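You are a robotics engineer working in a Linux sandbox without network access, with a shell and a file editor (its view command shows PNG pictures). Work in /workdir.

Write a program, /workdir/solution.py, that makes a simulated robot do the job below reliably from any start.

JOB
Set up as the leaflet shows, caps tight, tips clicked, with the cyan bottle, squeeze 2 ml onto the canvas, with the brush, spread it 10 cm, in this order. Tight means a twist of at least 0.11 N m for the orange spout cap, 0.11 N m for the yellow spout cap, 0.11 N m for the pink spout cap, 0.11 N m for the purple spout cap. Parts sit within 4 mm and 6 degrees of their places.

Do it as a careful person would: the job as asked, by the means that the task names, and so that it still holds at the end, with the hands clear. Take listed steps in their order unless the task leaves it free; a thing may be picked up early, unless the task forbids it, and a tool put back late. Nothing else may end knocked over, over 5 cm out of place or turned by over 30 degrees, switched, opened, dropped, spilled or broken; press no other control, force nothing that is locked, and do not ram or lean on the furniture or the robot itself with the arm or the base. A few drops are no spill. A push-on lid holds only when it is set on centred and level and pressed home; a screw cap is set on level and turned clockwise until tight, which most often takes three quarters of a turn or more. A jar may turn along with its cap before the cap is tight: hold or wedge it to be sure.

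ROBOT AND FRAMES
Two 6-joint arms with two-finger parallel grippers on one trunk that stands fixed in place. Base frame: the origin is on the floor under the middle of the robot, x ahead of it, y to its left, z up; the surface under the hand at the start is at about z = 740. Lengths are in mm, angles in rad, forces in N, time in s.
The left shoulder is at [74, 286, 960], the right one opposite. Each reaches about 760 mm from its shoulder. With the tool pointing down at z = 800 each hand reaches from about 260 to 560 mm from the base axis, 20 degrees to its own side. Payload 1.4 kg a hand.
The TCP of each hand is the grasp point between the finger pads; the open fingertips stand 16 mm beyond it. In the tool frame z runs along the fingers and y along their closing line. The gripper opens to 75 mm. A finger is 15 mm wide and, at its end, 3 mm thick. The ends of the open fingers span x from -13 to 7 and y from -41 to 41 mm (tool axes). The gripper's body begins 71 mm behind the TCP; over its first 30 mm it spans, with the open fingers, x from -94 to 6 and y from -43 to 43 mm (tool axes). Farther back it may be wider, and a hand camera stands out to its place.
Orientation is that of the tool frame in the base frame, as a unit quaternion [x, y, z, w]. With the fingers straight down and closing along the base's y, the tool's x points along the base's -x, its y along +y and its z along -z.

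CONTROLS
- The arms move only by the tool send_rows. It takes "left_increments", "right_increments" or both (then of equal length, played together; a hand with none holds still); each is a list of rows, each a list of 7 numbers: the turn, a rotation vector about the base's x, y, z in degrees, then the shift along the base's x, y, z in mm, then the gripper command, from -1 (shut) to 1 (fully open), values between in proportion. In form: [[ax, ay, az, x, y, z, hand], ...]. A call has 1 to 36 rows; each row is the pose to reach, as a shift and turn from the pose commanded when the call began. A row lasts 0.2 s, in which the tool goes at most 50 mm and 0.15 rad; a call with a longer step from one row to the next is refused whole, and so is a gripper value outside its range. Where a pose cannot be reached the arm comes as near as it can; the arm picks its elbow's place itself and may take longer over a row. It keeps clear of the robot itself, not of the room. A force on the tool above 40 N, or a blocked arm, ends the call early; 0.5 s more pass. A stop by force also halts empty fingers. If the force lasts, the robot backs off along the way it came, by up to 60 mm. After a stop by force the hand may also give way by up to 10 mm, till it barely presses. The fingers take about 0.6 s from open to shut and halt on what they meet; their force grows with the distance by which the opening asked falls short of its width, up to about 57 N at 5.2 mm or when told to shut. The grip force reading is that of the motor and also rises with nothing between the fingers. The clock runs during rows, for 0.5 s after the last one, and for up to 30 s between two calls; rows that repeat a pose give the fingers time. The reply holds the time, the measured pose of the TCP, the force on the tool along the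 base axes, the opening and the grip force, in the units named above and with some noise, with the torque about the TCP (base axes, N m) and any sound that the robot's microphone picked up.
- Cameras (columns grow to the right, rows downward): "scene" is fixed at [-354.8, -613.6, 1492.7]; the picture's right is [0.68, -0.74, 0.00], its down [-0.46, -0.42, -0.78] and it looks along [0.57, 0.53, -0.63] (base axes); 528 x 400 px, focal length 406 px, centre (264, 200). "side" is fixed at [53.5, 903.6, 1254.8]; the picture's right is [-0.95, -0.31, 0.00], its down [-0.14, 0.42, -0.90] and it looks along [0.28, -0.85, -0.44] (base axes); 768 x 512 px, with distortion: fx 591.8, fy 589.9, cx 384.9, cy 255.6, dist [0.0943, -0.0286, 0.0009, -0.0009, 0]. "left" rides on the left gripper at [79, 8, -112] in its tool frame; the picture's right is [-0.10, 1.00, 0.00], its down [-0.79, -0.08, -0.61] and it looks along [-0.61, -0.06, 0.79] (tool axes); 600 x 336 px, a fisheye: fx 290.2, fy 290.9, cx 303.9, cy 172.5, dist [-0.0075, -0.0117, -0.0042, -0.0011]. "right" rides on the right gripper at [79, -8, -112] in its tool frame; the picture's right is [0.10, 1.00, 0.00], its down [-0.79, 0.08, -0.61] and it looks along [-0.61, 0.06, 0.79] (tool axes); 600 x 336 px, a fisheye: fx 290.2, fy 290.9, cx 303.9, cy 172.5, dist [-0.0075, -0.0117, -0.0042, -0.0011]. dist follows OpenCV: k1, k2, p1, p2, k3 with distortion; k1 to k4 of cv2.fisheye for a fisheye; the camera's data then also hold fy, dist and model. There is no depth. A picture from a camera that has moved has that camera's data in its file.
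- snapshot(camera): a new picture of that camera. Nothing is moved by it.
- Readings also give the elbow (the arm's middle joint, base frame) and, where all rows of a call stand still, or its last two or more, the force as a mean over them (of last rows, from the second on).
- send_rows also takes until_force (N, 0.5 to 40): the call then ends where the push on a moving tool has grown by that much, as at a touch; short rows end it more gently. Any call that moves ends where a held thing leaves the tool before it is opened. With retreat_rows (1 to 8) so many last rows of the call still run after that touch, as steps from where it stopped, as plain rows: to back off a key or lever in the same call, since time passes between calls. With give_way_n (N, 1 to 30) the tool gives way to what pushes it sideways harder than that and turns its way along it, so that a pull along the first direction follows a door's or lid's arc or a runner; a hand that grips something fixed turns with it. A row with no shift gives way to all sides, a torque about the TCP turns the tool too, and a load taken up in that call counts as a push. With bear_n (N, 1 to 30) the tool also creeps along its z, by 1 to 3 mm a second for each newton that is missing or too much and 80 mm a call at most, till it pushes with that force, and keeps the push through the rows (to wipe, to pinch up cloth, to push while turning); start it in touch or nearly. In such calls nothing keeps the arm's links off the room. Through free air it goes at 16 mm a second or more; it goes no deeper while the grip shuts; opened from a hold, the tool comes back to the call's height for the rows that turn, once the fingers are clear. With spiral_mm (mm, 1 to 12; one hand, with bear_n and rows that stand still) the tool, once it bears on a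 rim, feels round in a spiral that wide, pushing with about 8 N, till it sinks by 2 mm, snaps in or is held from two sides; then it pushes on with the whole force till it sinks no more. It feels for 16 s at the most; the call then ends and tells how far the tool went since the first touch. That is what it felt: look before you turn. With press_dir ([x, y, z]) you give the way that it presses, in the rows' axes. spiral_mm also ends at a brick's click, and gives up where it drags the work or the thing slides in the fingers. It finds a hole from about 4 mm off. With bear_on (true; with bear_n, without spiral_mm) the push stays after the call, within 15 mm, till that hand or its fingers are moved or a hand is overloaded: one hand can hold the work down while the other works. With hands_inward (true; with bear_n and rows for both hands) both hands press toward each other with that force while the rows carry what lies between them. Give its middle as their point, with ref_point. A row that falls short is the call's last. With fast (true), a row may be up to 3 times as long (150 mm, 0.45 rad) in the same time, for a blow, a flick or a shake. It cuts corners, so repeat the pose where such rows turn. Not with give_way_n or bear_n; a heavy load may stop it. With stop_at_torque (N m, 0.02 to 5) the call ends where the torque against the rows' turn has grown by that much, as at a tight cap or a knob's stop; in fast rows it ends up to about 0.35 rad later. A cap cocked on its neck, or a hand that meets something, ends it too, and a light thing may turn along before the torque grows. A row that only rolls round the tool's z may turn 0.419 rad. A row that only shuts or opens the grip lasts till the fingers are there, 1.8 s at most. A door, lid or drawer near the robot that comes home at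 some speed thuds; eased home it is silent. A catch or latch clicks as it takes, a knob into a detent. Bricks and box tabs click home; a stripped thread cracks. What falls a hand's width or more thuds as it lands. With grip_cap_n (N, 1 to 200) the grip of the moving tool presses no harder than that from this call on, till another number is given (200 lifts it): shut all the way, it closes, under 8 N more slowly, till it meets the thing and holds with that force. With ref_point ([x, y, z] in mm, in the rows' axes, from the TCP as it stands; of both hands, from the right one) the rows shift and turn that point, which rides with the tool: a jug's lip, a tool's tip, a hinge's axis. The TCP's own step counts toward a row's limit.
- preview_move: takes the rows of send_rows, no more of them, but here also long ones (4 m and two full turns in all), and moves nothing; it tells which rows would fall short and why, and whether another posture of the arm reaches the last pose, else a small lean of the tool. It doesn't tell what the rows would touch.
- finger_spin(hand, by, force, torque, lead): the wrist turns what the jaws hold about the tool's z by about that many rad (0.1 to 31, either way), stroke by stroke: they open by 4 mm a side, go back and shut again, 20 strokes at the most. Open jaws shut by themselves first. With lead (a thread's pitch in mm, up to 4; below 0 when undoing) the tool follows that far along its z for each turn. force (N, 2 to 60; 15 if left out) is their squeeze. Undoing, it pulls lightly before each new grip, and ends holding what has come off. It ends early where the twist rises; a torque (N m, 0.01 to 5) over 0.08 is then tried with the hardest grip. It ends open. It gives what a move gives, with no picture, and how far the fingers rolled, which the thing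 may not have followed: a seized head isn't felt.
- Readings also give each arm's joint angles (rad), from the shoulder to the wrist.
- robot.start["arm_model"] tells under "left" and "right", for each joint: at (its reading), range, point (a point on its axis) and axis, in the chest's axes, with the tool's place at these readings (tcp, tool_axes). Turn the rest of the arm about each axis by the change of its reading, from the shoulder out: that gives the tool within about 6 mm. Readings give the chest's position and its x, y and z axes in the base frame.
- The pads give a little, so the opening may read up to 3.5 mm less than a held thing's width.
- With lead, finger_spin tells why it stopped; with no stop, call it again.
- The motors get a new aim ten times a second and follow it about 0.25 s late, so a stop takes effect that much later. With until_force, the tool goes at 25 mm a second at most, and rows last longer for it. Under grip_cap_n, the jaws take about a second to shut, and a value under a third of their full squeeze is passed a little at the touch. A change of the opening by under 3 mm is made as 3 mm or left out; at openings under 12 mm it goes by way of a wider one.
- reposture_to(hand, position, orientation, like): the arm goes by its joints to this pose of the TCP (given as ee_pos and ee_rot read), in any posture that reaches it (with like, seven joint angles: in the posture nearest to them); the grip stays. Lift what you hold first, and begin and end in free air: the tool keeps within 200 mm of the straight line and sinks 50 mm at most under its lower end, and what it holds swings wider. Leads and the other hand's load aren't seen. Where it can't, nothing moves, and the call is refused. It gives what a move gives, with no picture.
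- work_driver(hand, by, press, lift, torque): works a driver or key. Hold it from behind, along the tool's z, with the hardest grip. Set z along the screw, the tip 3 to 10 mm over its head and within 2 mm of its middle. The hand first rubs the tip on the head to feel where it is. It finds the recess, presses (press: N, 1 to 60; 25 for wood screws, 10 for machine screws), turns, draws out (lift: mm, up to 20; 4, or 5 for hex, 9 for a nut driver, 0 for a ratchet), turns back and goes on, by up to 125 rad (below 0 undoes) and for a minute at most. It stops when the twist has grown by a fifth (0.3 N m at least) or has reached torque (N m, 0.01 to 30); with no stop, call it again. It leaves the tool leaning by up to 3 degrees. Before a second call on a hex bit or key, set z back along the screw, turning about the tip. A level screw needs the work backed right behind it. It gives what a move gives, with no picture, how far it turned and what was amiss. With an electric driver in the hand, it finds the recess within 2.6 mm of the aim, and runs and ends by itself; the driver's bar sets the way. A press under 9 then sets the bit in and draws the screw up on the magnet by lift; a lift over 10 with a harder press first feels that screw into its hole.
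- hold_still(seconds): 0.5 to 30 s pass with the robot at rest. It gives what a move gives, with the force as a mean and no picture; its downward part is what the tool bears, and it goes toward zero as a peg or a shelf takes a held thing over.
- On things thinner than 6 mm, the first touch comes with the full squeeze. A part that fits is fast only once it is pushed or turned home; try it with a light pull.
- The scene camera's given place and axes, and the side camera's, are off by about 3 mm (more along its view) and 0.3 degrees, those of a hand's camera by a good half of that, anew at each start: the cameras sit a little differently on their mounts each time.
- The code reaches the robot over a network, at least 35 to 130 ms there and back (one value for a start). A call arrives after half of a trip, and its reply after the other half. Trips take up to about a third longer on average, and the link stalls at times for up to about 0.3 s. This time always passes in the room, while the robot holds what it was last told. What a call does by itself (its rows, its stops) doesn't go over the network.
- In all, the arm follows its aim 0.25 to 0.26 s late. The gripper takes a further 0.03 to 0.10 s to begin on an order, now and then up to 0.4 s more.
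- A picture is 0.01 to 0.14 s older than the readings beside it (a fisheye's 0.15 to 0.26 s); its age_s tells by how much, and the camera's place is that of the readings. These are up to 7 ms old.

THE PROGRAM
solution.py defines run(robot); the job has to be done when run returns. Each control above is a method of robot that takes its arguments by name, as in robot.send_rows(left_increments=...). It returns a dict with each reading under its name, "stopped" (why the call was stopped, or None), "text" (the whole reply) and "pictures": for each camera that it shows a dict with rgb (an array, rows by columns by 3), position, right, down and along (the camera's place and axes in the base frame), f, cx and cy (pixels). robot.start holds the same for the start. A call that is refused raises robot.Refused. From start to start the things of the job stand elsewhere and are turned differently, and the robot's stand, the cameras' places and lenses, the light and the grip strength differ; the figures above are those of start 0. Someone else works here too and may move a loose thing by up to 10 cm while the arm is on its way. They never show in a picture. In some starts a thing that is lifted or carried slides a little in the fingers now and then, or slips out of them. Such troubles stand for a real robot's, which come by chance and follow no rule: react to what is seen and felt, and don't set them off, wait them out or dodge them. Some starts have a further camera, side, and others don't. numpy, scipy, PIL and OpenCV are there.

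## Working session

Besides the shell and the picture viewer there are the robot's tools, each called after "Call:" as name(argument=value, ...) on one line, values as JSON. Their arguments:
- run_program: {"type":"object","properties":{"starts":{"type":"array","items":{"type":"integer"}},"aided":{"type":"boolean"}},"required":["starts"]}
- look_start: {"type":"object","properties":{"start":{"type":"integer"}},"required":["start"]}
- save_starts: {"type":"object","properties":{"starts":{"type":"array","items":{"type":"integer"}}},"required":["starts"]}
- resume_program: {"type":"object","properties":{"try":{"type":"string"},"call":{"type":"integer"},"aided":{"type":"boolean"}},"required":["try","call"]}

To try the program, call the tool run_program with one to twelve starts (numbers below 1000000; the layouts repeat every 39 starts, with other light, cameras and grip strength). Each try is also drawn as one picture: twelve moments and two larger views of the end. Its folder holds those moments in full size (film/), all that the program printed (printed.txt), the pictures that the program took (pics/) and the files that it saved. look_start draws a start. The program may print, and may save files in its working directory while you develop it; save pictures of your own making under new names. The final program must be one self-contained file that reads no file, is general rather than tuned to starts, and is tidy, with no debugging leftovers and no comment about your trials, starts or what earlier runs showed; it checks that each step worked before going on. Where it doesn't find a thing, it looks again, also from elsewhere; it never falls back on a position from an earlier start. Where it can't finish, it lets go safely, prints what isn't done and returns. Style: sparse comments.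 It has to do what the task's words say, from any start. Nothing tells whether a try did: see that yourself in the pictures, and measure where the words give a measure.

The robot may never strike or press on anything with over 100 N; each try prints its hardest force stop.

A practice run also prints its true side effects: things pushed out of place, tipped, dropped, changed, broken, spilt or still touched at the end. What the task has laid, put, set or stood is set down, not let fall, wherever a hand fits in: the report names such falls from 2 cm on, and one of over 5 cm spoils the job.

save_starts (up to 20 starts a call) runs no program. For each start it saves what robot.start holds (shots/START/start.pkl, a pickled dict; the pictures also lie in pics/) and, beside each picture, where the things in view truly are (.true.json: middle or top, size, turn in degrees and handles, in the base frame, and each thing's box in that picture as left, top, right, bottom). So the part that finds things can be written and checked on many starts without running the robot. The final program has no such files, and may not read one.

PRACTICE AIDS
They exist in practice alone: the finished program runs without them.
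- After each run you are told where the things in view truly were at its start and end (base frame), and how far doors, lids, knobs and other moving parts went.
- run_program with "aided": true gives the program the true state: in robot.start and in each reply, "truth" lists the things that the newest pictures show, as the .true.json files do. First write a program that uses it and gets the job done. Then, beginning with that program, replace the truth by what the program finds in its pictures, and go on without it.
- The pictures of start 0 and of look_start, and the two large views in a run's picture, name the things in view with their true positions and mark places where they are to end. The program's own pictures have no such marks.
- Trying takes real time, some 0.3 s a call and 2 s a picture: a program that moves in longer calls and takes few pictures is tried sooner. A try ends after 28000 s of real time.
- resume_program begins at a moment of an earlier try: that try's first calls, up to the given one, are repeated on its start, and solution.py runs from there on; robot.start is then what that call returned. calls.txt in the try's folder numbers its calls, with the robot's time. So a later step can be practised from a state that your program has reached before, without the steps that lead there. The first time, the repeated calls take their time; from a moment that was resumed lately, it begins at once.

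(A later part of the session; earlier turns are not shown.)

```bash
cd /workdir/w; cat src/a_base.py src/b_view.py
```

```text
"""Sets up the pour kit as its leaflet shows, squeezes cyan paint onto the canvas and brushes it out.

Lengths are in mm and angles in rad; poses are 4 x 4 matrices in the robot's base frame.
"""
import cv2
import numpy as np
from scipy import ndimage
from scipy.linalg import block_diag
from scipy.spatial import ConvexHull
from scipy.spatial.distance import cdist
from scipy.spatial.transform import Rotation

cv2.setNumThreads(1)
DEG = np.pi / 180

# The kit. Places on the tray are given from the middle of its four frames, x toward the rack.
TABLE = 740.0
MAT = TABLE + 13.7
RACK_TOP = MAT + 23.6
FRAMES = [(42.0, -105.0), (42.0, 105.0), (-42.0, -105.0), (-42.0, 105.0)]
HOLES = [(129.8, y) for y in (136.0, 68.0, 0.0, -68.0, -136.0)]
COLOURS = ["orange", "yellow", "pink", "purple"]


class Failed(Exception):
    """A step did not work; the message says how."""


# ---------------------------------------------------------------- geometry

def shift(x, y=0.0, z=0.0):
    x, y, z = np.broadcast_arrays(x, y, z)
    pose = np.tile(np.eye(4), x.shape + (1, 1))
    pose[..., 0, 3], pose[..., 1, 3], pose[..., 2, 3] = x, y, z
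    return pose


def turn(axis, angle):
    i, j = {"x": (1, 2), "y": (2, 0), "z": (0, 1)}[axis]
    pose = np.tile(np.eye(4), np.shape(angle) + (1, 1))
    pose[..., i, i] = pose[..., j, j] = np.cos(angle)
    pose[..., j, i], pose[..., i, j] = np.sin(angle), -np.sin(angle)
    return pose


def rigid(position, rotation):
    pose = shift(*np.moveaxis(np.asarray(position, float) + 0 * rotation[..., 0], -1, 0))
    pose[..., :3, :3] = rotation
    return pose


def inverse(pose):
    back = np.swapaxes(pose[..., :3, :3], -1, -2)
    return rigid(-(back @ pose[..., :3, 3:])[..., 0], back)


def apply(pose, points):
    return np.atleast_2d(points) @ np.swapaxes(pose[..., :3, :3], -1, -2) + pose[..., None, :3, 3]


def nudged(pose, step):
    """Shifts a pose by step[:3] and turns it about its own origin by step[3:], both in the outer axes."""
    step = np.asarray(step, float)
    spin = Rotation.from_rotvec(step[..., 3:].reshape(-1, 3)).as_matrix().reshape(step.shape[:-1] + (3, 3))
    return rigid(pose[..., :3, 3] + step[..., :3], spin @ pose[..., :3, :3])


def difference(a, b):
    """The step that takes pose b to pose a."""
    spin = a[..., :3, :3] @ np.swapaxes(b[..., :3, :3], -1, -2)
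    vector = Rotation.from_matrix(spin.reshape(-1, 3, 3)).as_rotvec().reshape(spin.shape[:-1])
    return np.concatenate([a[..., :3, 3] - b[..., :3, 3], vector], -1)


def lever(offset):
    """Takes a step of a body at one point to its step at another, that far off."""
    matrix = np.eye(6)
    matrix[:3, 3:] = np.cross(offset, np.eye(3))
    return matrix


def swung(pose, pivot, spin):
    """Turns a pose about a point by a rotation vector."""
    centre = shift(*np.moveaxis(np.asarray(pivot, float), -1, 0))
    return nudged(centre, np.concatenate([0 * spin, spin], -1)) @ inverse(centre) @ pose


def norm(vector):
    return np.linalg.norm(vector, axis=-1)


def wrap(angle, period=2 * np.pi):
    return (angle + period / 2) % period - period / 2


def heading(pose):
    return np.arctan2(pose[..., 1, 0], pose[..., 0, 0])


def lean(pose):
    return np.arccos(np.clip(pose[..., 2, 2], -1, 1))


def spread(shifts, turns):
    """A covariance for a pose step."""
    return np.diag(np.r_[np.broadcast_to(shifts, 3), np.broadcast_to(turns, 3) * DEG] ** 2)


def grid(*axes):
    return np.stack([a.ravel() for a in np.meshgrid(*axes, indexing="ij")], -1).astype(float)


def hand_pose(position, azimuth, tilt):
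    """The fingers close level and point toward the azimuth, tilted up from straight down."""
    position = np.moveaxis(np.asarray(position, float), -1, 0)
    return shift(*position) @ turn("z", azimuth) @ turn("y", np.pi - np.asarray(tilt))


# ---------------------------------------------------------------- the arms' geometry and its errors

JOINT_LOW = np.array([-1.4, -1.45, 0.5, -1.5, -1.48, -2.02])
JOINT_HIGH = np.array([1.4, 1.98, 2.98, 1.5, 1.48, 2.02])
FLANGE = turn("y", np.pi / 2) @ shift(44.0, 0.0, 166.3)
UPPER_ARM, FOREARM, FOREARM_BEND = 264.0, np.hypot(245.0, 60.0), np.arctan2(60.0, 245.0)
FEET = {"left": shift(60.0, 300.0, 960.0), "right": shift(60.0, -300.0, 960.0)}
MOUNTS = {"left": rigid((78.8, 7.8, -111.9), Rotation.from_quat((-0.21724, -0.23975, 0.70098, 0.63558)).as_matrix()),
          "right": rigid((78.8, -7.8, -113.6), Rotation.from_quat((-0.23938, -0.21736, 0.6357, 0.70095)).as_matrix())}


def links(q):
    """Frames of shoulder, elbow, wrist pitch, wrist yaw and tool, from the arm's foot."""
    shoulder = turn("z", q[..., 0]) @ shift(20.0)
    elbow = shoulder @ turn("y", q[..., 1]) @ shift(0.0, 0.0, UPPER_ARM)
    pitch = elbow @ turn("y", q[..., 2] - np.pi / 2) @ shift(245.0, 0.0, 60.0)
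    yaw = pitch @ turn("y", q[..., 3]) @ shift(74.0)
    return shoulder, elbow, pitch, yaw, yaw @ turn("z", q[..., 4]) @ turn("x", q[..., 5]) @ FLANGE


def solve_joints(pose):
    """Joint angles for a tool pose given from the arm's foot; an arm that is too short comes out stretched."""
    wrist = pose @ inverse(FLANGE)
    x, y, z = np.moveaxis(wrist[..., :3, 3], -1, 0)
    azimuth = np.arctan2(y, x)
    m = turn("z", -azimuth) @ wrist
    pitch = np.arctan2(-m[..., 2, 0], m[..., 0, 0])
    out, up = np.hypot(x, y) - 20.0 - 74.0 * np.cos(pitch), z + 74.0 * np.sin(pitch)
    bend = np.arccos(np.clip((out ** 2 + up ** 2 - UPPER_ARM ** 2 - FOREARM ** 2) / (2 * UPPER_ARM * FOREARM), -1, 1))
    shoulder = np.arctan2(out, up) - np.arctan2(FOREARM * np.sin(bend), UPPER_ARM + FOREARM * np.cos(bend))
    elbow = bend + FOREARM_BEND
    return np.stack([azimuth, shoulder, elbow, wrap(pitch + np.pi / 2 - shoulder - elbow),
                     np.arcsin(np.clip(m[..., 1, 0], -1, 1)), np.arctan2(-m[..., 1, 2], m[..., 1, 1])], -1)


def joint_room(q):
    """How far the joints are from their stops; a nearly straight elbow counts by the tilt of the hand it allows."""
    stretch = (511.6 - 516.0 * np.cos((q[..., 2] - FOREARM_BEND) / 2)) / 240
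    return np.minimum(np.minimum(q - JOINT_LOW, JOINT_HIGH - q).min(-1), stretch)


def gravity_load(q):
    """Rough torque of the arm's own weight on each joint, in N m."""
    shoulder, elbow, pitch, yaw, tool = links(q)
    at = [frame[..., :3, 3] for frame in (shoulder, elbow, pitch, yaw)]
    hand = (tool @ shift(-39.0, 0.0, -86.0))[..., :3, 3]
    masses = [(1.4, (at[0] + at[1]) / 2), (1.0, (at[1] + at[2]) / 2), (0.9, at[3]), (0.7, hand)]
    axes = [shoulder[..., :3, 1]] * 3 + [yaw[..., :3, 2], tool[..., :3, 2]]
    load = [np.zeros(q.shape[:-1])]
    for k, axis in enumerate(axes):
        j = min(k, 3)
        moment = sum(mass * (place - at[j]) for mass, place in masses[j:])
        load.append(9.81e-3 * (moment[..., 0] * axis[..., 1] - moment[..., 1] * axis[..., 0]))
    return np.stack(load, -1)


class Calibration:
    """A Kalman filter for where the hands and the tray truly are, fed by pictures of the tray.

    Each arm has its joints' offsets, sag under load and play, a shift of its foot and a step of its camera.
    The tray's place and heading come last.
    """
    GUESS = np.r_[np.zeros(6), np.array([0, 0.05, 0.05, 0.3, 0.2, 0.1, 0.09, 0, 0, 0, 0, 0.05]) * DEG, np.zeros(9)]
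    DOUBT = np.r_[np.array([1.5, 1.5, 2, 2.5, 2, 3, 0.001, 0.05, 0.08, 0.2, 0.2, 0.2]) * DEG, np.full(6, 0.04 * DEG),
                  np.full(3, 8.0), np.full(3, 1.2), np.full(3, 0.15 * DEG)]
    JITTER = np.array([0.07, 0.05, 0.06, 0.1, 0.1, 0.12]) * DEG
    SCALE = np.r_[DOUBT, DOUBT, 70.0, 90.0, 3 * DEG]

    def __init__(self):
        self.x = np.r_[self.GUESS, self.GUESS, 450.0, 50.0, 0.0]
        self.covariance = np.diag(self.SCALE ** 2)

    def part(self, side, x=None):
        x = self.x if x is None else x
        return x[..., :27] if side == "left" else x[..., 27:54]

    def tray(self, x=None):
        x = self.x if x is None else x
        return shift(x[..., -3], x[..., -2]) @ turn("z", x[..., -1])

    def mount(self, side, x=None):
        return nudged(MOUNTS[side], self.part(side, x)[..., 21:])

    def foot(self, side, x=None):
        return shift(*np.moveaxis(self.part(side, x)[..., 18:21], -1, 0)) @ FEET[side]

    def joint_error(self, side, q, drift, x=None):
        part = self.part(side, x)
        return part[..., :6] + part[..., 6:12] * gravity_load(q) - part[..., 12:18] * drift

    def tool(self, side, q, drift=0.0, trim=0.0, x=None):
        return self.foot(side, x) @ links(q + self.joint_error(side, q, drift, x) + trim)[-1]

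    def motors(self, side, pose, drift=0.0, trim=0.0):
        true = solve_joints(inverse(self.foot(side)) @ pose)
        return true - self.joint_error(side, true - self.part(side)[:6], drift) - trim

    def camera(self, side, q, drift, x):
        """The camera's pose against the tray at x, its derivatives by the state, and its jitter."""
        x = x + np.vstack([np.zeros(len(x)), np.diag(self.SCALE * 1e-4)])
        poses = self.tray() @ inverse(self.tray(x)) @ self.tool(side, q, drift, x=x) @ self.mount(side, x)
        slope = (difference(poses[1:], poses[0]) / (self.SCALE[:, None] * 1e-4)).T
        joints = self.part(side, slope)[:, :6]
        return poses[0], slope, joints @ np.diag(self.JITTER ** 2) @ joints.T + spread(0.3, 0.04)

    def expect(self, side, q, drift):
        pose, slope, jitter = self.camera(side, q, drift, self.x)
        return pose, slope @ self.covariance @ slope.T + jitter

    def loosen_tray(self, slide, twist):
        self.covariance[-3:, -3:] += np.diag([slide, slide, twist * DEG]) ** 2

    def learn(self, side, q, drift, pose, information, pull):
        """Takes in a sighting: a cost with gradient `pull` and curvature `information` at a camera pose.

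        Gives the camera's pose against the updated tray.
        """
        x = self.x
        for _ in range(3):
            expected, slope, jitter = self.camera(side, q, drift, x)
            soften = np.linalg.inv(np.eye(6) + information @ (slope @ self.covariance @ slope.T + jitter))
            gain = self.covariance @ slope.T @ soften
            x = self.x - gain @ (information @ (difference(expected, pose) + slope @ (self.x - x)) + pull)
        covariance = self.covariance - gain @ information @ slope @ self.covariance
        pose = self.tray(x) @ inverse(self.tray()) @ pose
        self.x, self.covariance = x, (covariance + covariance.T) / 2
        return pose

    def trim(self, side, q, drift, pose):
        """The joints' passing error that explains a measured camera pose."""
        expected, slope, jitter = self.camera(side, q, drift, self.x)
        return self.JITTER ** 2 * (self.part(side, slope)[:, :6].T @ np.linalg.solve(jitter, difference(pose, expected)))


# ---------------------------------------------------------------- pictures

# Hue, its tolerance, and the least vividness.
PAINTS = {"orange": (21, 12, 0.43), "yellow": (49, 12, 0.43), "pink": (331, 22, 0.21), "purple": (268, 20, 0.28),
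          "sky": (213, 9, 0.29), "teal": (213, 19, 0.17), "marble": (300, 0, 0)}
PROBES = np.vstack([np.zeros(6), np.diag([0.01] * 3 + [1e-4] * 3)])


def finger_hulls(gap):
    """Convex pieces of the fingers and of their rail, in the tool frame."""
    tip = [(5.5, 0, 16.5), (5.5, 3, 16.5), (-6, 0, 14), (-6, 3, 14)]
    knee = [(5.5, 0, -11), (5.5, 7.5, -11), (-26, 0, -11), (-26, 5, -11)]
    root = [(5.5, 0, -69), (5.5, 26, -48), (5.5, 26, -69), (-48, 0, -46), (-60, 0, -69), (-60, 26, -69)]
    pieces = [(np.array(piece, float) + (0, gap / 2, 0)) * (1, side, 1)
              for piece in (tip + knee, knee + root) for side in (1, -1)]
    return pieces + [grid((-40, 6), (-44, 44), (-59, -100))]


class View:
    """One picture with its lens, its pose and a mask of the pixels that show the room."""

    def __init__(self, picture, pose=None, doubt=None):
        self.rgb = np.asarray(picture["rgb"])[..., :3]
        self.focal = np.array([picture["f"], picture.get("fy") or picture["f"]], float)
        self.centre = np.array([picture["cx"], picture["cy"]], float)
        self.fisheye = picture.get("model") == "fisheye"
        self.dist = np.zeros(5) if picture.get("dist") is None else np.asarray(picture["dist"], float)
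        self.pose = self.stated_pose(picture) if pose is None else pose
        self.doubt = spread(4.0, 0.4) if doubt is None else doubt
        self.clear = np.ones(self.rgb.shape[:2], np.uint8)
        if self.fisheye:
            self.clear = cv2.circle(self.clear * 0, tuple(map(int, self.centre)), int(1.03 * self.focal[0]), 1, -1)
        self.white = np.percentile(self.rgb[self.clear > 0], 75, axis=0).astype(np.float32) + 1
        self.cache = {}

    @staticmethod
    def stated_pose(picture):
        axes = np.array([picture["right"], picture["down"], picture["along"]], float).T
        return rigid(picture["position"], Rotation.from_matrix(axes).as_matrix())

    @property
    def eye(self):
        return self.pose[:3, 3]

    def project(self, points, pose=None):
        x, y, z = np.moveaxis(apply(inverse(self.pose if pose is None else pose), points), -1, 0)
        k = self.dist
        if self.fisheye:
            radius = np.hypot(x, y) + 1e-9
            angle = np.arctan2(radius, z)
            a2 = np.minimum(angle, 1.2) ** 2
            scale = angle * (1 + a2 * (k[0] + a2 * (k[1] + a2 * (k[2] + a2 * k[3])))) / radius
            u, v = x * scale, y * scale
        else:
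            u, v = x / np.maximum(z, 1.0), y / np.maximum(z, 1.0)
            r2 = np.minimum(u * u + v * v, 1.5)
            scale = 1 + r2 * (k[0] + r2 * (k[1] + r2 * k[4]))
            u, v = (u * scale + 2 * k[2] * u * v + k[3] * (r2 + 2 * u * u),
                    v * scale + 2 * k[3] * u * v + k[2] * (r2 + 2 * v * v))
        return np.stack([u, v], -1) * self.focal + self.centre

    def on_level(self, pixels, z):
        """Where the pixels' rays meet the level z."""
        flat = (np.asarray(pixels, float) - self.centre) / self.focal
        seen = norm(flat)[..., None] + 1e-9
        true, k = seen, self.dist
        for _ in range(6):
            t2 = np.minimum(true, 1.2) ** 2
            true = seen / (1 + t2 * (k[0] + t2 * (k[1] + t2 * (k[2] + t2 * k[3] if self.fisheye else k[4]))))
        angle = true if self.fisheye else np.arctan(true)
        rays = np.concatenate([flat / seen * np.sin(angle), np.cos(angle)], -1) @ self.pose[:3, :3].T
        reach = (z - self.eye[2]) / np.minimum(rays[..., 2:], -1e-3)
        return self.eye + rays * reach

    @staticmethod
    def sample(image, pixels, smooth=True):
        flat = np.clip(pixels, -9e3, 9e3).astype(np.float32).reshape(-1, pixels.shape[-2], 2)
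        values = cv2.remap(image, flat[..., 0], flat[..., 1], cv2.INTER_LINEAR if smooth else cv2.INTER_NEAREST)
        return values.reshape(pixels.shape[:-1] + image.shape[2:])

    def sees(self, points):
        return self.sample(self.clear, self.project(points), False) > 0

    def silhouette(self, hulls, grow=0, pose=None):
        mask = np.zeros_like(self.clear)
        for hull in hulls:
            pixels = np.clip(self.project(hull, pose), -2e3, 2e3)
            cv2.fillConvexPoly(mask, cv2.convexHull(np.round(pixels * 8).astype(np.int32)), 1, shift=3)
        return cv2.dilate(mask, np.ones((2 * grow + 1,) * 2, np.uint8)) if grow else mask

    def balance(self, points):
        """Takes the white balance from points on the bare table; tells whether enough of them were in view."""
        colours = self.sample(self.rgb, self.project(points), False)[self.sees(points)].astype(float)
        colours = colours[(colours.min(1) > 60) & (np.ptp(colours, axis=1) < 0.4 * colours.max(1)) & (colours[:, 0] > 0.95 * colours[:, 2])]
        if len(colours) < 40:
            return False
        unclipped = colours[colours.max(1) < 248]
        logs = np.log(unclipped if len(unclipped) > 15 else colours)
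        self.white = (np.exp(np.median(logs - logs[:, 1:2], 0)) * np.median(colours[:, 1])).astype(np.float32)
        self.cache = {}
        return True

    def layer(self, name):
        """Derived images: 'colour' (the table is 1), 'light', 'blue', 'hue', 'vivid', or where a paint shows."""
        if name not in self.cache:
            if name == "colour":
                value = cv2.GaussianBlur(self.rgb.astype(np.float32), (0, 0), 0.6) / self.white
            elif name == "light":
                value = self.layer("colour").mean(2)
            elif name == "blue":
                colour = self.layer("colour") + 0.06
                value = np.log(colour[..., 2] / colour[..., 0])
            elif name == "hue":
                value = cv2.cvtColor(self.layer("colour"), cv2.COLOR_RGB2HSV)[..., 0]
            elif name == "vivid":
                colour = self.layer("colour")
                value = np.ptp(colour, axis=2) / (colour.max(2) + 0.08)
            elif name == "marble":
                value = cv2.GaussianBlur(self.tint(name), (0, 0), 1.0) / (self.layer("light") + 0.3)
                value = cv2.morphologyEx(np.clip((value - 0.01) / 0.025, 0, 1), cv2.MORPH_CLOSE, np.ones((7, 7), np.uint8))
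            elif name == "hollow":
                light = self.layer("light") + 0.05
                shade = np.log(cv2.morphologyEx(light, cv2.MORPH_CLOSE, np.ones((81, 81), np.uint8)) / light)
                value = np.clip(shade / 0.7, 0, 1) * np.clip((0.2 - self.layer("vivid")) / 0.08, 0, 1)
            else:
                hue, width, vivid = PAINTS[name]
                near = np.clip((width - np.abs(wrap(self.layer("hue") - hue, 360))) / 6 + 0.5, 0, 1)
                value = near * np.clip((self.layer("vivid") - vivid) / 0.12 + 0.5, 0, 1)
            self.cache[name] = value.astype(np.float32)
        return self.cache[name]

    def tint(self, paint):
        """A linear measure of a paint, whose edges stay in place under blur."""
        if paint == "hollow":
            return -0.5 * self.layer("light")
        weights = np.cos((PAINTS[paint][0] - np.array([0, 120, 240])) * DEG) / 1.5
        return self.layer("colour") @ weights.astype(np.float32)

    def profiles(self, image, pixels, normals, reach):
        """Samples across edges at every half pixel; also tells which samples are clear."""
        steps = np.arange(-reach, reach + 0.1, 0.5)
        line = pixels[:, None] + steps[:, None] * normals[:, None]
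        return steps, self.sample(image, line), self.sample(self.clear, line, False) > 0


def peaks(score, steps):
    """The place and height of each row's maximum, and whether it is a true peak."""
    rows = np.arange(len(score))
    best = score[:, 1:-1].argmax(1) + 1
    a, b, c = score[rows, best - 1], score[rows, best], score[rows, best + 1]
    place = steps[best] + np.clip(0.25 * (a - c) / np.minimum(a - 2 * b + c, -1e-9), -0.5, 0.5)
    return place, b, (b >= a) & (b >= c)


def robust(residual, scale):
    return 1 / (1 + (residual / scale) ** 2)


# ---------------------------------------------------------------- the tray as a landmark

def tray_lines():
    """Points on the tray's lines, the way across each line, and its kind: frame, mat's edge, hole, rack's back."""
    rows = []
    for x, y in FRAMES:
        for side, along in grid((1, -1), np.linspace(-16, 16, 5)):
            rows += [(x + side * 25.2, y + along, MAT + 2.6, 1, 0, 0), (x + along, y + side * 25.2, MAT + 2.6, 0, 1, 0)]
    rows += [(-77.25, y, MAT, 1, 0, 1) for y in np.linspace(-150, 150, 24)]
    rows += [(x, side * 165.7, MAT, 0, -side, 1) for x, side in grid(np.linspace(-65, 70, 12), (1, -1))]
    for x, y in HOLES:
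        for angle in np.arange(20) * np.pi / 10:
            c, s = np.cos(angle), np.sin(angle)
            rows.append((x + 23.1 * c, y + 23.1 * s, RACK_TOP, c, s, 2))
    rows += [(167.3, y, RACK_TOP, 1, 0, 3) for y in np.linspace(-160, 160, 24)]
    rows += [(x, side * 175.55, RACK_TOP, 0, side, 3) for x, side in grid(np.linspace(103, 158, 6), (1, -1))]
    rows = np.array(rows)
    return rows[:, :3], np.c_[rows[:, 3:5], np.zeros(len(rows))], rows[:, 5].astype(int)


TRAY_POINTS, TRAY_ACROSS, TRAY_KINDS = tray_lines()
BARE_TABLE = np.vstack([grid(np.arange(-150, 280, 15), np.arange(-600, -200, 15), [TABLE]),
                        grid(np.arange(-170, 0, 15), np.arange(190, 480, 15), [TABLE]),
                        grid(np.arange(-180, -100, 15), np.arange(-200, 190, 15), [TABLE])])


def tray_match(view, tray, cameras, hidden):
    """How much the picture looks like the tray from each of the camera poses."""
    if "tray" not in view.cache:
        light, blue = view.layer("light"), view.layer("blue")
        dark = cv2.morphologyEx(light, cv2.MORPH_CLOSE, np.ones((25, 25), np.uint8)) - light
        view.cache["tray"] = [cv2.GaussianBlur(image * view.clear * (1 - hidden), (0, 0), 1.5)
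                              for image in (dark, np.clip(blue, -0.3, 0.25))]
    dark, blue = view.cache["tray"]
    terms = [(dark, TRAY_POINTS[TRAY_KINDS == 0][::3], 3.0), (dark, np.c_[HOLES, np.full(5, RACK_TOP)], 0.7),
             (blue, grid(np.linspace(-68, 68, 5), np.linspace(-155, 155, 9), [MAT]), 1.5),
             (blue, grid((101, 160), np.linspace(-165, 165, 14), [RACK_TOP]), -1.0)]
    return sum(weight * view.sample(image, view.project(apply(tray, points), cameras)).mean(-1)
               for image, points, weight in terms)


def search(score, covariance, count=800, rounds=8):
    """Cross-entropy search for the step with the best score."""
    rng = np.random.default_rng(0)
    mean, scale = np.zeros(len(covariance)), covariance * 2.0
    precision = np.linalg.inv(covariance)
    for _ in range(rounds):
        steps = rng.multivariate_normal(mean, scale, count)
        value = score(steps) - 0.004 * ((steps @ precision) * steps).sum(1)
        best = steps[np.argsort(-value)[:count // 8]]
        mean, scale = best.mean(0), 0.3 * scale + 0.7 * np.cov(best.T)
    return mean


def tray_edges(view, pose, tray, reach, hidden):
    points, across = apply(tray, TRAY_POINTS), TRAY_ACROSS @ tray[:3, :3].T
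    pixels = view.project(points, pose)
    along = view.project(points + np.cross(across, (0, 0, 1)), pose) - pixels
    normals = along[:, ::-1] * (1, -1) / (norm(along)[:, None] + 1e-9)
    width = (normals * (view.project(points + across, pose) - pixels)).sum(1)
    normals *= np.sign(width)[:, None]
    steps, light, clear = view.profiles(view.layer("light"), pixels, normals, reach + 3)
    blue = view.profiles(view.layer("blue"), pixels, normals, reach + 3)[1]
    ridge = np.clip(6 * np.abs(width), 3.0, 8.0).mean()
    kinds = TRAY_KINDS[:, None]
    score = np.select([kinds == 0, kinds == 2], [ndimage.gaussian_filter1d(light, ridge, order=2) * ridge ** 2,
                                                 ndimage.gaussian_filter1d(light, 1.5, order=1) * 2],
                      ndimage.gaussian_filter1d(blue, 1.5, order=1) * 2)
    offset, height, good = peaks(score[:, 5:-5], steps[5:-5])
    offset -= np.array([0.0, 0.31, -0.22, -0.22])[TRAY_KINDS]
    visible = clear.all(1) & (np.abs(width) > 0.15)
    if hidden is not None:
        visible &= view.sample(hidden, pixels, False) == 0
    good &= visible & (height > 0.025)
    return points[good], (pixels + offset[:, None] * normals)[good], normals[good], visible.sum()


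def fit_camera(view, tray, start=None, hidden=None, reaches=(5, 3, 2)):
    """Refines a view's pose on the tray's lines. Gives pose, information, pull and the share of lines that fit."""
    pose = view.pose if start is None else start
    precision = np.linalg.inv(view.doubt)
    for reach in reaches:
        points, pixels, normals, visible = tray_edges(view, pose, tray, reach, hidden)
        if visible < 30:
            return None
        for _ in range(3):
            residuals = ((view.project(points, nudged(pose, PROBES)) - pixels) * normals).sum(-1)
            residual, slope = residuals[0], (residuals[1:] - residuals[0]).T / PROBES.sum(0)
            weight = robust(residual, 0.22 * reach) / 0.7 ** 2
            information, pull = slope.T @ (slope * weight[:, None]), slope.T @ (weight * residual)
            step = -np.linalg.solve(information + precision, pull + precision @ difference(pose, view.pose))
            pose, pull = nudged(pose, step), pull + information @ step
    return pose, information, pull, (np.abs(residual) < 0.6).sum() / visible
```

```bash
cd /workdir/w; cat src/c_things.py
```

```text
# ---------------------------------------------------------------- things

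class Piece:
    """A convex body. Its paint names the layer that shows its outline; an inlay is a mark on another piece."""

    def __init__(self, points, paint=None, inlay=False):
        self.points, self.paint, self.inlay = np.asarray(points, float), paint, inlay
        self.planes = np.unique(ConvexHull(self.points).equations.round(5), axis=0)


def drum(low, low_radius, high, high_radius, paint=None, inlay=False):
    angle = np.arange(24) * np.pi / 12
    rings = [np.c_[r * np.cos(angle), r * np.sin(angle), np.full(24, z)] for z, r in ((low, low_radius), (high, high_radius))]
    return Piece(np.vstack(rings), paint, inlay)


def block(xs, ys, zs, paint=None):
    return Piece(grid(*(np.linspace(a, b, 2 + int(abs(b - a) // 40)) for a, b in (xs, ys)), zs), paint)


def oval_bar(sections, paint):
    angle = np.arange(12) * np.pi / 6
    return Piece(np.vstack([np.c_[np.full(12, x), wide * np.cos(angle), 7.5 + thick * np.sin(angle)]
                            for x, wide, thick in sections]), paint)


def pieces_of(kind, paint):
    """A thing's origin is under its middle; that of the brush is under its neck, with x toward the bristles."""
    if kind == "riser":
        body = Piece(np.vstack([grid((-h, h), (-h, h), [z]) for h, z in ((21.75, 5.7), (17.1, 55), (17.05, 59.2), (16, 60))]), paint)
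        foot = np.vstack([grid((h - 9.4, h), (h - 9.4, h), [z]) for h, z in ((22.3, 0.9), (21.75, 5.7))])
        return [body] + [Piece(foot * (x, y, 1), paint) for x, y in grid((1, -1), (1, -1))]
    if kind == "bottle":
        return [drum(2.1, 21.9, 81.2, 21.9, paint), drum(81.2, 21.9, 90.8, 14.4, paint), drum(90.8, 14.4, 94.4, 14.2, paint),
                drum(94.4, 11.8, 110, 11.8), drum(109.5, 9.3, 110, 9.3, paint, True)]
    if kind == "cap":
        return [drum(0.2, 16, 15.3, 16, paint), drum(15.3, 7.4, 29.3, 6.2, paint), drum(29.3, 3.3, 38.3, 2.9, paint),
                drum(38.3, 2.9, 40, 1.6, paint)]
    if kind == "tip":
        return [drum(0.2, 6.2, 15.5, 6.4, paint), drum(15.5, 6.4, 18.5, 4.3, paint)]
    if kind == "cup":
        return [drum(0, 20, 59.5, 25), drum(59.3, 23.5, 59.9, 23.5, paint, True)]
    if kind == "squeeze bottle":
        return [drum(0, 21, 84, 21, paint), drum(84, 21, 110, 19), drum(110, 16, 128, 16), drum(128, 4.5, 158, 2)]
    if kind == "canvas":
        return [block((-63.1, 63.1), (-126.6, 126.6), (-0.5, 17.6), paint)]
    if kind == "brush":
        return [oval_bar([(-88, 4, 3), (-84, 8.5, 5), (-74, 11, 6), (-55, 12.2, 6.5), (-35, 11.2, 6.3), (0, 8.2, 5.5)], paint),
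                oval_bar([(0, 8.2, 5.5), (34, 18.5, 6.5)], paint), oval_bar([(34, 20, 7.5), (70, 20, 7.5)], "yellow"),
                block((70, 122), (-19.5, 19.5), (2, 13))]
    if kind == "stand":
        return [block((-50, 50), (-70, 70), (0, 50))]
    return [block((-87, 167), (-175, 175), (TABLE, MAT)), block((95, 167), (-175, 175), (MAT, RACK_TOP))]


class Thing:
    """A part of the kit. It rides on its carrier (the tray, a hand or another thing), if it has one."""

    def __init__(self, name, kind, paint=None, pieces=None):
        self.name, self.kind, self.paint = name, kind, paint
        self.pieces = pieces or pieces_of(kind, paint)
        self.points = np.vstack([piece.points for piece in self.pieces])
        self.middle = (self.points.min(0) + self.points.max(0)) / 2
        self.radius = norm(self.points - self.middle).max()
        self.carrier, self.local, self.doubt = None, None, None
        self.fold = {"riser": 4, "canvas": 1, "brush": 1}.get(kind, 36)
        self.convincing = 0.3 if kind == "cup" else 0.45
        self.lost = True

    @property
    def pose(self):
        return self.local if self.carrier is None or self.local is None else self.carrier.pose @ self.local

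    def put(self, pose, carrier=None):
        self.carrier, self.local = carrier, pose if carrier is None else inverse(carrier.pose) @ pose

    def rides_on(self, other):
        return self.carrier is other or isinstance(self.carrier, Thing) and self.carrier.rides_on(other)

    def hulls(self):
        return [apply(self.pose, piece.points) for piece in self.pieces]

    def balls(self):
        """Rows of centre and radius that roughly fill the thing."""
        low, high = self.points.min(0), self.points.max(0)
        counts = (high - low) // 44 * 2 + 1 + 2 * (np.arange(3) == 2)
        centres = low + (grid(*map(np.arange, counts)) + 0.5) / counts * (high - low)
        return np.c_[centres, np.maximum(-self.distance(centres, np.eye(4)), 0) + 6]

    def distance(self, points, pose=None):
        """How far points lie outside the thing; too little near its corners, and only rough when far."""
        local = apply(inverse(self.pose if pose is None else pose), points)
        distance = norm(local - np.clip(local, self.points.min(0), self.points.max(0)))
        near = distance < 60
        inside = np.min([(local[near] @ piece.planes[:, :3].T + piece.planes[:, 3]).max(-1) for piece in self.pieces], 0)
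        distance[near] = np.where(distance[near] > 0, np.maximum(inside, distance[near]), inside)
        return distance


def pierces(piece, eye, targets, grow, beyond):
    """Whether the rays from the eye to the targets (and on past them, with `beyond`) pass through a piece."""
    height = piece.planes[:, :3] @ eye + piece.planes[:, 3] - grow
    rate = (targets - eye) @ piece.planes[:, :3].T + 1e-12
    enter = np.where(rate < 0, -height / rate, 0.0).max(1)
    return (enter < np.where(rate > 0, -height / rate, np.inf).min(1)) & ((enter < 1) | beyond)


def outline(view, thing, pose, others=(), spacing=2.5):
    """Visible stretches of a thing's painted outline: (paint, points, outward normals, depth of paint) for each."""
    eye = apply(inverse(pose), view.eye)[0]
    distance = norm(thing.middle - eye)
    ahead = (thing.middle - eye) / distance
    across = np.linalg.svd(ahead[None])[2][1:]
    pixel = distance / view.focal[0]
    near = []
    for other in others:
        there = inverse(other.pose) @ pose
        offset = apply(inverse(there), other.middle)[0] - eye
        if other is not thing and norm(np.cross(offset, ahead)) < other.radius + thing.radius * max(offset @ ahead / distance, 1):
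            near += [(piece, there, piece.paint) for piece in other.pieces if not piece.inlay]
    stretches = []
    for piece in thing.pieces:
        depth = (piece.points - eye) @ ahead
        if piece.paint is None or depth.min() < 10 or piece.inlay and eye[2] - piece.points[0, 2] < 0.3 * distance:
            continue
        flat = ((piece.points - eye) @ across.T / depth[:, None] * distance).astype(np.float32)
        order = cv2.convexHull(flat, returnPoints=False)[:, 0]
        corners, loop = piece.points[np.r_[order, order[0]]], flat[np.r_[order, order[0]]]
        length = np.r_[0, np.cumsum(norm(np.diff(loop, axis=0)))]
        count = int(np.clip(length[-1] / pixel / spacing, 24 if thing.kind == "tip" and length[-1] > 50 else 8, 80))
        at = (np.arange(count) + 0.5) / count * length[-1]
        points = np.stack([np.interp(at, length, c) for c in corners.T], 1)
        normals = np.cross(np.diff(corners, axis=0)[np.searchsorted(length, at) - 1], points - eye)
        normals *= np.sign((normals * (points - piece.points.mean(0))).sum(1))[:, None] / (norm(normals)[:, None] + 1e-9)
        outside = points + normals * pixel * 1.5
        shown = view.sees(apply(pose, outside)) & view.sees(apply(pose, points - normals * pixel * 1.5))
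        for other in thing.pieces:
            if other is not piece and not other.inlay and not piece.inlay:
                shown &= ~pierces(other, eye, outside, 0.0, True)
        for other, there, paint in near:
            shown &= ~pierces(other, apply(there, eye)[0], apply(there, points + (eye - points) * 4 / distance),
                              0.5 * pixel, paint == piece.paint)
        if shown.any():
            width = 2 * cv2.contourArea(loop) / length[-1]
            stretches.append((piece.paint, points[shown], normals[shown], np.clip(0.35 * width, 1.5 * pixel, 12 * pixel)))
    return stretches


def contrast(view, stretches, poses):
    """The summed step of paint across an outline at each pose, and the number of its points."""
    total, count = np.zeros(poses.shape[:-2]), 0
    for paint, points, normals, depth in stretches:
        pairs = view.project(apply(poses, np.vstack([points - normals * depth, points + normals * depth * 0.8])))
        inner, outer = np.split(view.sample(view.layer(paint), pairs), 2, -1)
        total, count = total + (inner - outer).sum(-1), count + len(points)
    return total, count


def likeness(thing, pose, views, others):
    """How well the pictures show a thing at a pose (up to 1), and on how many outline points that rests."""
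    scores = np.array([contrast(view, outline(view, thing, pose, others), pose) for view in views], float)
    return scores[:, 0].sum() / max(scores[:, 1].sum(), 1), scores[:, 1].sum()


def thing_edges(view, thing, pose, others, reach):
    found = []
    for paint, points, normals, _ in outline(view, thing, pose, others):
        pixels = view.project(apply(pose, points))
        outward = view.project(apply(pose, points + normals)) - pixels
        outward /= norm(outward)[:, None] + 1e-9
        steps, share, clear = view.profiles(view.layer(paint), pixels, outward, reach + 2.5)
        if reach > 2.5 and paint != "hollow":
            offset, height, good = peaks(-ndimage.gaussian_filter1d(share, 2.0, order=1)[:, 4:-4], steps[4:-4])
            good &= height > 0.06
        else:
            tint = view.profiles(view.tint(paint), pixels, outward, reach + 2.5)[1]
            offset, height, good = peaks(-ndimage.gaussian_filter1d(tint, 1.5, order=1)[:, 4:-4], steps[4:-4])
            good &= (share[:, :6].max(1) - share[:, -4:].min(1) > (0.1 if paint == "hollow" else 0.45))
        good &= clear[np.arange(len(good)), np.searchsorted(steps, offset + 1.5)]
        found.append(np.c_[points, pixels + (offset[:, None] + 0.35) * outward, outward][good])
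    return np.vstack(found + [np.zeros((0, 7))])


def adjust(things, guesses, doubt, views, others, reaches=(6, 3, 2)):
    """Fits things and cameras together to the outlines in the views.

    The doubt covers the steps of the things, then those of the cameras. Gives all these poses and their covariance.
    """
    guesses = np.array([*guesses, *(view.pose for view in views)])
    steps, poses, covariance = np.zeros(len(doubt)), guesses, doubt
    for reach in reaches:
        sightings = [(i, j, view, thing_edges(view, thing, view.pose @ inverse(poses[j]) @ poses[i], others, reach))
                     for i, thing in enumerate(things) for j, view in enumerate(views, len(things))]
        for _ in range(3):
            curvature, pull = np.zeros_like(doubt), np.zeros_like(steps)
            for i, j, view, edges in sightings:
                if len(edges) < 4:
                    continue
                pixels = view.project(apply(nudged(poses[i], PROBES), edges[:, :3]), poses[j])
                residuals = ((pixels - edges[:, 3:5]) * edges[:, 5:]).sum(-1)
                slope = np.zeros((len(edges), len(poses), 6))
                slope[:, i] = (residuals[1:] - residuals[0]).T / PROBES.sum(0)
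                slope[:, j] = -slope[:, i] @ lever(poses[i, :3, 3] - poses[j, :3, 3])
                slope = slope.reshape(len(edges), -1)
                # Blur and shading grow and shift a whole outline by a part of a pixel.
                common = np.c_[np.full(len(edges), 0.35), 0.2 * edges[:, 5:]]
                noise = np.diag(0.7 ** 2 / robust(residuals[0], 0.35 * reach)) + common @ common.T
                weighted = np.linalg.solve(noise, slope).T
                curvature, pull = curvature + weighted @ slope, pull + weighted @ residuals[0]
            covariance = np.linalg.solve(np.eye(len(doubt)) + doubt @ curvature, doubt)
            steps = covariance @ (curvature @ steps - pull)
            poses = nudged(guesses, steps.reshape(-1, 6))
    return poses, covariance


def fit_thing(thing, guess, doubt, views, others, reaches=(6, 3, 2)):
    """Refines one thing's pose; gives it with its covariance."""
    poses, covariance = adjust([thing], [guess], block_diag(doubt, *(view.doubt for view in views)), views, others, reaches)
    return poses[0], covariance[:6, :6]


def resting(thing, slide):
    """The doubt of a thing that stands on a known level."""
    return spread((slide, slide, 0.3), (0.05, 0.05, 0.01 if thing.fold > 4 else 2 * slide))


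HEADINGS = {"riser": np.arange(0, 90, 15), "canvas": np.arange(-30, 31, 6), "brush": np.arange(0, 360, 10)}


def candidates(thing, view, level, others):
    """Places where a blob of the thing's paint might be the thing, as (place, radius of doubt)."""
    mask = (view.layer(thing.paint) > 0.6) & (view.clear > 0)
    mask &= view.silhouette([hull for other in others if other is not thing
                             and (other.paint == thing.paint or other.kind not in ("riser", "bottle", "cap", "tip"))
                             for hull in other.hulls()], 2) == 0
    mask = cv2.morphologyEx(mask.astype(np.uint8), cv2.MORPH_OPEN, np.ones((2, 2), np.uint8))
    painted = np.vstack([piece.points for piece in thing.pieces if piece.paint == thing.paint])
    _, _, stats, centres = cv2.connectedComponentsWithStats(mask)
    for area, centre in zip(stats[1:, 4], centres[1:]):
        place = view.on_level(centre, level + (painted[:, 2].min() + painted[:, 2].max()) / 2)
        if area >= 10 and norm(place - view.eye) < 900:
            pixels = view.project(painted + (place[0], place[1], level))
            ratio = area / max(cv2.contourArea(cv2.convexHull(pixels.astype(np.float32))), 1.0)
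            if 0.2 < ratio < 3.5:
                yield place, 5 + thing.radius * (0.5 if 0.6 < ratio < 1.3 else 0.9)


def find(thing, views, level, others, allowed):
    """The best sighting of a thing that stands on a level, as (likeness, pose, covariance); None if there is none."""
    best, tried, steps = None, [], grid(*[np.linspace(-1, 1, 15)] * 2)
    for view in views:
        for place, radius in candidates(thing, view, level, others):
            if not allowed(place) or any(norm(place[:2] - old) < 0.5 * thing.radius for old in tried):
                continue
            options = []
            for angle in HEADINGS.get(thing.kind, [0]):
                pose = shift(place[0], place[1], level) @ turn("z", angle * DEG)
                poses = shift(*(steps * radius).T) @ pose
                total, count = contrast(view, outline(view, thing, pose, others, 5.0), poses)
                options.append((total.max() / (count + 3), poses[total.argmax()]))
            score, pose = max(options, key=lambda option: option[0])
            if score < 0.25:
                continue
            pose = fit_thing(thing, pose, resting(thing, 10.0), [view], others, reaches=(8, 4))[0]
            pose, covariance = fit_thing(thing, pose, resting(thing, 10.0), views, others)
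            score, count = likeness(thing, pose, views, others)
            if score > 0.3:
                tried.append(pose[:2, 3])
            score *= count / (count + 5)
            if allowed(pose[:3, 3]) and (best is None or score > best[0]):
                best = score, pose, covariance
    return best
```

```bash
cd /workdir/w; cat src/d_arm.py
```

```text
# ---------------------------------------------------------------- moving an arm

STIFFNESS = np.array([80.0, 80.0, 80.0, 10.0, 10.0, 10.0])
FRICTION = np.array([4.5, 11.0, -11.0, 9.0, -5.0, 4.5]) * 1e-3
FINGER_BALLS = np.array([(3.5, 1.5, 14.5, 2), (-4, 1.5, 12.5, 2), (2.5, 2.5, 3, 3), (-12, 2.5, 1, 3), (1.5, 4, -11, 5),
                         (-10, 4, -11, 5), (-22, 3, -12, 5), (-2, 8, -28, 10), (-28, 5, -28, 9), (-7, 13, -50, 16),
                         (-35, 10, -52, 16), (-7, 13, -64, 16), (-55, 10, -64, 18)], float)
HAND_BALLS = np.vstack([np.c_[grid((-12, -44, -76), (-26, 0, 26), [-86]), np.full(9, 23)],
                        [(-44, 0, -115, 36), (-44, 0, -150, 38), (8, 0, -113, 13), (32, 0, -113, 12), (56, 0, -113, 12)]])


class Slipped(Failed):
    """The thing has left the fingers."""


def ramp(length, stride):
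    """Shares of a way for successive rows, easing in and out."""
    count = max(int(np.ceil(length / stride)), 1)
    speeds = np.r_[0.5, np.ones(count - 1), 0.5] if count < 3 else np.r_[0.35, 0.7, np.ones(count - 2), 0.65, 0.3]
    return np.cumsum(speeds) / speeds.sum()


class Arm:
    """One arm. Its joints are springs with friction, so a force is made by aiming them past their goals."""

    def __init__(self, robot, calibration, side):
        self.robot, self.calibration, self.side = robot, calibration, side
        self.read(robot.start)
        self.goal, self.aim, self.opening = self.q, self.q, self.gap
        self.drift, self.trim, self.bias, self.bare_bias = np.zeros((4, 6))
        self.force = np.zeros(3)
        self.held, self.held_gap, self.heard = None, 0.0, ""

    def read(self, reply):
        pose = rigid(reply[self.side + "_ee_pos"], Rotation.from_quat(reply[self.side + "_ee_rot"]).as_matrix())
        self.q = solve_joints(inverse(FEET[self.side]) @ pose)
        self.gap, self.squeeze = reply[self.side + "_finger_gap"], reply[self.side + "_grip_force"]

    @property
    def pose(self):
        return self.calibration.tool(self.side, self.q, self.drift, self.trim)

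    @property
    def target(self):
        return self.calibration.tool(self.side, self.goal, self.drift, self.trim)

    def motors(self, poses):
        return self.calibration.motors(self.side, poses, self.drift, self.trim)

    def fingers(self):
        """The fingers as a thing that hides others; they are as dark as a hollow."""
        fingers = Thing("fingers", "fingers", pieces=[Piece(hull, "hollow") for hull in finger_hulls(self.gap)])
        fingers.put(self.pose)
        return fingers

    def balls(self, q, gap, load=True):
        """Centres and radii of balls that cover the fingers, the hand, what it holds, and the arm."""
        frames = links(q + self.calibration.joint_error(self.side, q, 0.0) + self.trim)
        shoulder, elbow, pitch, yaw, tool = (self.calibration.foot(self.side) @ frame for frame in frames)
        finger = FINGER_BALLS + (0, gap / 2, 0, 0)
        hand = np.vstack([np.stack([finger, finger * (1, -1, 1, 1)], 1).reshape(-1, 4), HAND_BALLS,
                          np.r_[self.calibration.mount(self.side)[:3, 3], 18]])
        if load and self.held is not None:
            filling = self.held.balls()
            hand = np.vstack([hand, np.c_[apply(self.held.local, filling[:, :3]), filling[:, 3]]])
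        centres = [apply(tool, hand[:, :3]), apply(yaw, [(0, 0, 0), (0, 0, 35)]),
                   apply(pitch, [(0, 0, 0)]), apply(elbow @ turn("y", q[..., 2] - np.pi / 2), grid((0, 60, 120, 180), [0], [50])),
                   apply(shoulder @ turn("y", q[..., 1]), grid([0], [0], (140, 200, 264)))]
        return np.concatenate(centres, -2), np.r_[hand[:, 3], np.full(10, 45.0)]

    def windup(self, q, force):
        """How far the aims must lead the joints for the tool to exert a force."""
        places = links(q[..., None, :] + np.vstack([np.zeros(6), np.eye(6) * 1e-5]))[-1][..., :3, 3]
        return ((places[..., 1:, :] - places[..., :1, :]) * force[..., None, :]).sum(-1) / 1e-2 / STIFFNESS

    def play(self, path, opening=None, force=None, rest=0, shake=0.0, **options):
        """Goes through joint angles, one set a row; tells whether it got through.

        Opening and force may be given for each row; a single force is built up evenly on the way.
        """
        path, force = np.array(path), self.force if force is None else np.asarray(force, float)
        if joint_room(path).min() < min(joint_room(self.goal), 0) - 0.01:
            raise Failed("a place is out of reach")
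        forces = force if force.ndim > 1 else np.linspace(self.force, force, len(path) + 1)[1:]
        openings = np.broadcast_to(self.opening if opening is None else opening, len(path))
        rows = np.c_[path + self.windup(path, forces) + self.bias + shake, openings]
        for q in path:
            self.drift, self.goal = np.clip(self.drift + (q - self.goal) / 0.0016, -1, 1), q
        self.force = forces[-1]
        return self.send(np.vstack([rows] + [rows[-1]] * rest), **options)

    def send(self, wanted, **options):
        """Sends rows of joint aims and opening, split where a step is too long."""
        rows, last = [], self.aim
        for aim, opening in zip(np.clip(wanted[:, :6], JOINT_LOW - 0.03, JOINT_HIGH + 0.03), wanted[:, 6]):
            step = difference(*links(np.array([aim, last]))[-1])
            count = 1 + int(max(norm(step[:3]) / 47, norm(step[3:]) / 0.14))
            rows += [np.r_[between, opening] for between in np.linspace(last, aim, count + 1)[1:]]
            last = aim
        self.heard = ""
        through = all(self.call(part, **options) for part in np.array_split(np.array(rows), 1 + (len(rows) - 1) // 36))
        if not through:
            # A stop resets the robot's aim; the arm shows the new one once it is shaken to rest.
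            self.goal, self.aim, self.force = self.q, self.q + self.bias, np.zeros(3)
            shake = np.outer(np.r_[np.linspace(2.3, 0.5, 8) * (-1) ** np.arange(8), 0], FRICTION)
            self.call(np.c_[self.aim + shake, np.full(len(shake), 0 if self.held else self.gap + 4)])
            self.goal, self.aim = self.q, self.q + self.bias
        if self.held and self.gap < 0.6 * self.held_gap:
            raise Slipped(f"the {self.held.name} slipped from the fingers")
        return through

    def call(self, rows, **options):
        steps = difference(links(rows[:, :6])[-1], links(self.aim)[-1])
        increments = np.c_[steps[:, 3:] / DEG, steps[:, :3], np.clip(rows[:, 6] / 37.5 - 1, -1, 1)]
        reply = self.robot.send_rows(**{self.side + "_increments": increments.tolist()}, **options)
        self.read(reply)
        self.aim, self.opening = rows[-1, :6], rows[-1, 6]
        self.heard += " ".join(line for line in reply["text"].splitlines() if line.startswith("heard"))
        DEV.sent(self, reply, options)  # dev
        return not reply["stopped"]

    def follow(self, corners, stride=36.0, **options):
        """Goes straight in joint space from corner to corner."""
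        corners = np.vstack([self.goal, corners])
        length = np.r_[0, np.cumsum(joint_way(corners[:-1], corners[1:]) + 1e-6)]
        at = ramp(length[-1], stride) * length[-1]
        return self.play(np.stack([np.interp(at, length, c) for c in corners.T], 1), **options)

    def glide(self, pose, stride=12.0, **options):
        """Goes straight to a pose."""
        step = difference(pose, self.target)
        shares = ramp(max(norm(step[:3]), 250 * norm(step[3:])), stride)
        return self.play(self.motors(nudged(self.target, shares[:, None] * step)), **options)

    def wiggle(self, path, amplitudes):
        """Goes along a path with a shake that takes the friction out of the joints."""
        shake = np.outer(np.r_[amplitudes * (-1) ** np.arange(len(path)), 0], FRICTION)
        through = self.play(np.vstack([path, path[-1]]), shake=shake)
        self.drift = np.zeros(6)
        return through

    def settle(self, pose):
        """Comes to rest at a near pose, and learns from the miss."""
        self.drift = np.zeros(6)
        want = self.motors(pose)
        lead = int(joint_way(self.goal, want) / 10)
        path = np.vstack([np.linspace(self.goal, want, lead + 2)[1:], np.tile(want, (10, 1))])
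        if self.wiggle(path, np.r_[np.zeros(lead), np.linspace(2.3, 0.5, 11)]):
            miss = difference(pose, self.pose)
            DEV.note("settle", miss * (1, 1, 1, 1000, 1000, 1000))  # dev
            if norm(miss[:3]) < 20:
                self.bias = self.bias + np.interp(norm(miss[:2]), (0.8, 2.5), (0.3, 0.8)) * (want - self.q)

    def take(self, thing, local):
        thing.carrier, thing.local = self, local
        self.held, self.held_gap, self.bare_bias = thing, self.gap, self.bias

    def grip(self, opening, squeeze=None):
        return self.send(np.r_[self.aim, opening][None], **({} if squeeze is None else {"grip_cap_n": squeeze}))


def joint_way(a, b):
    """About how far the hand goes between two sets of joint angles."""
    return norm((a - b) * (450, 400, 350, 330, 330, 300))
```

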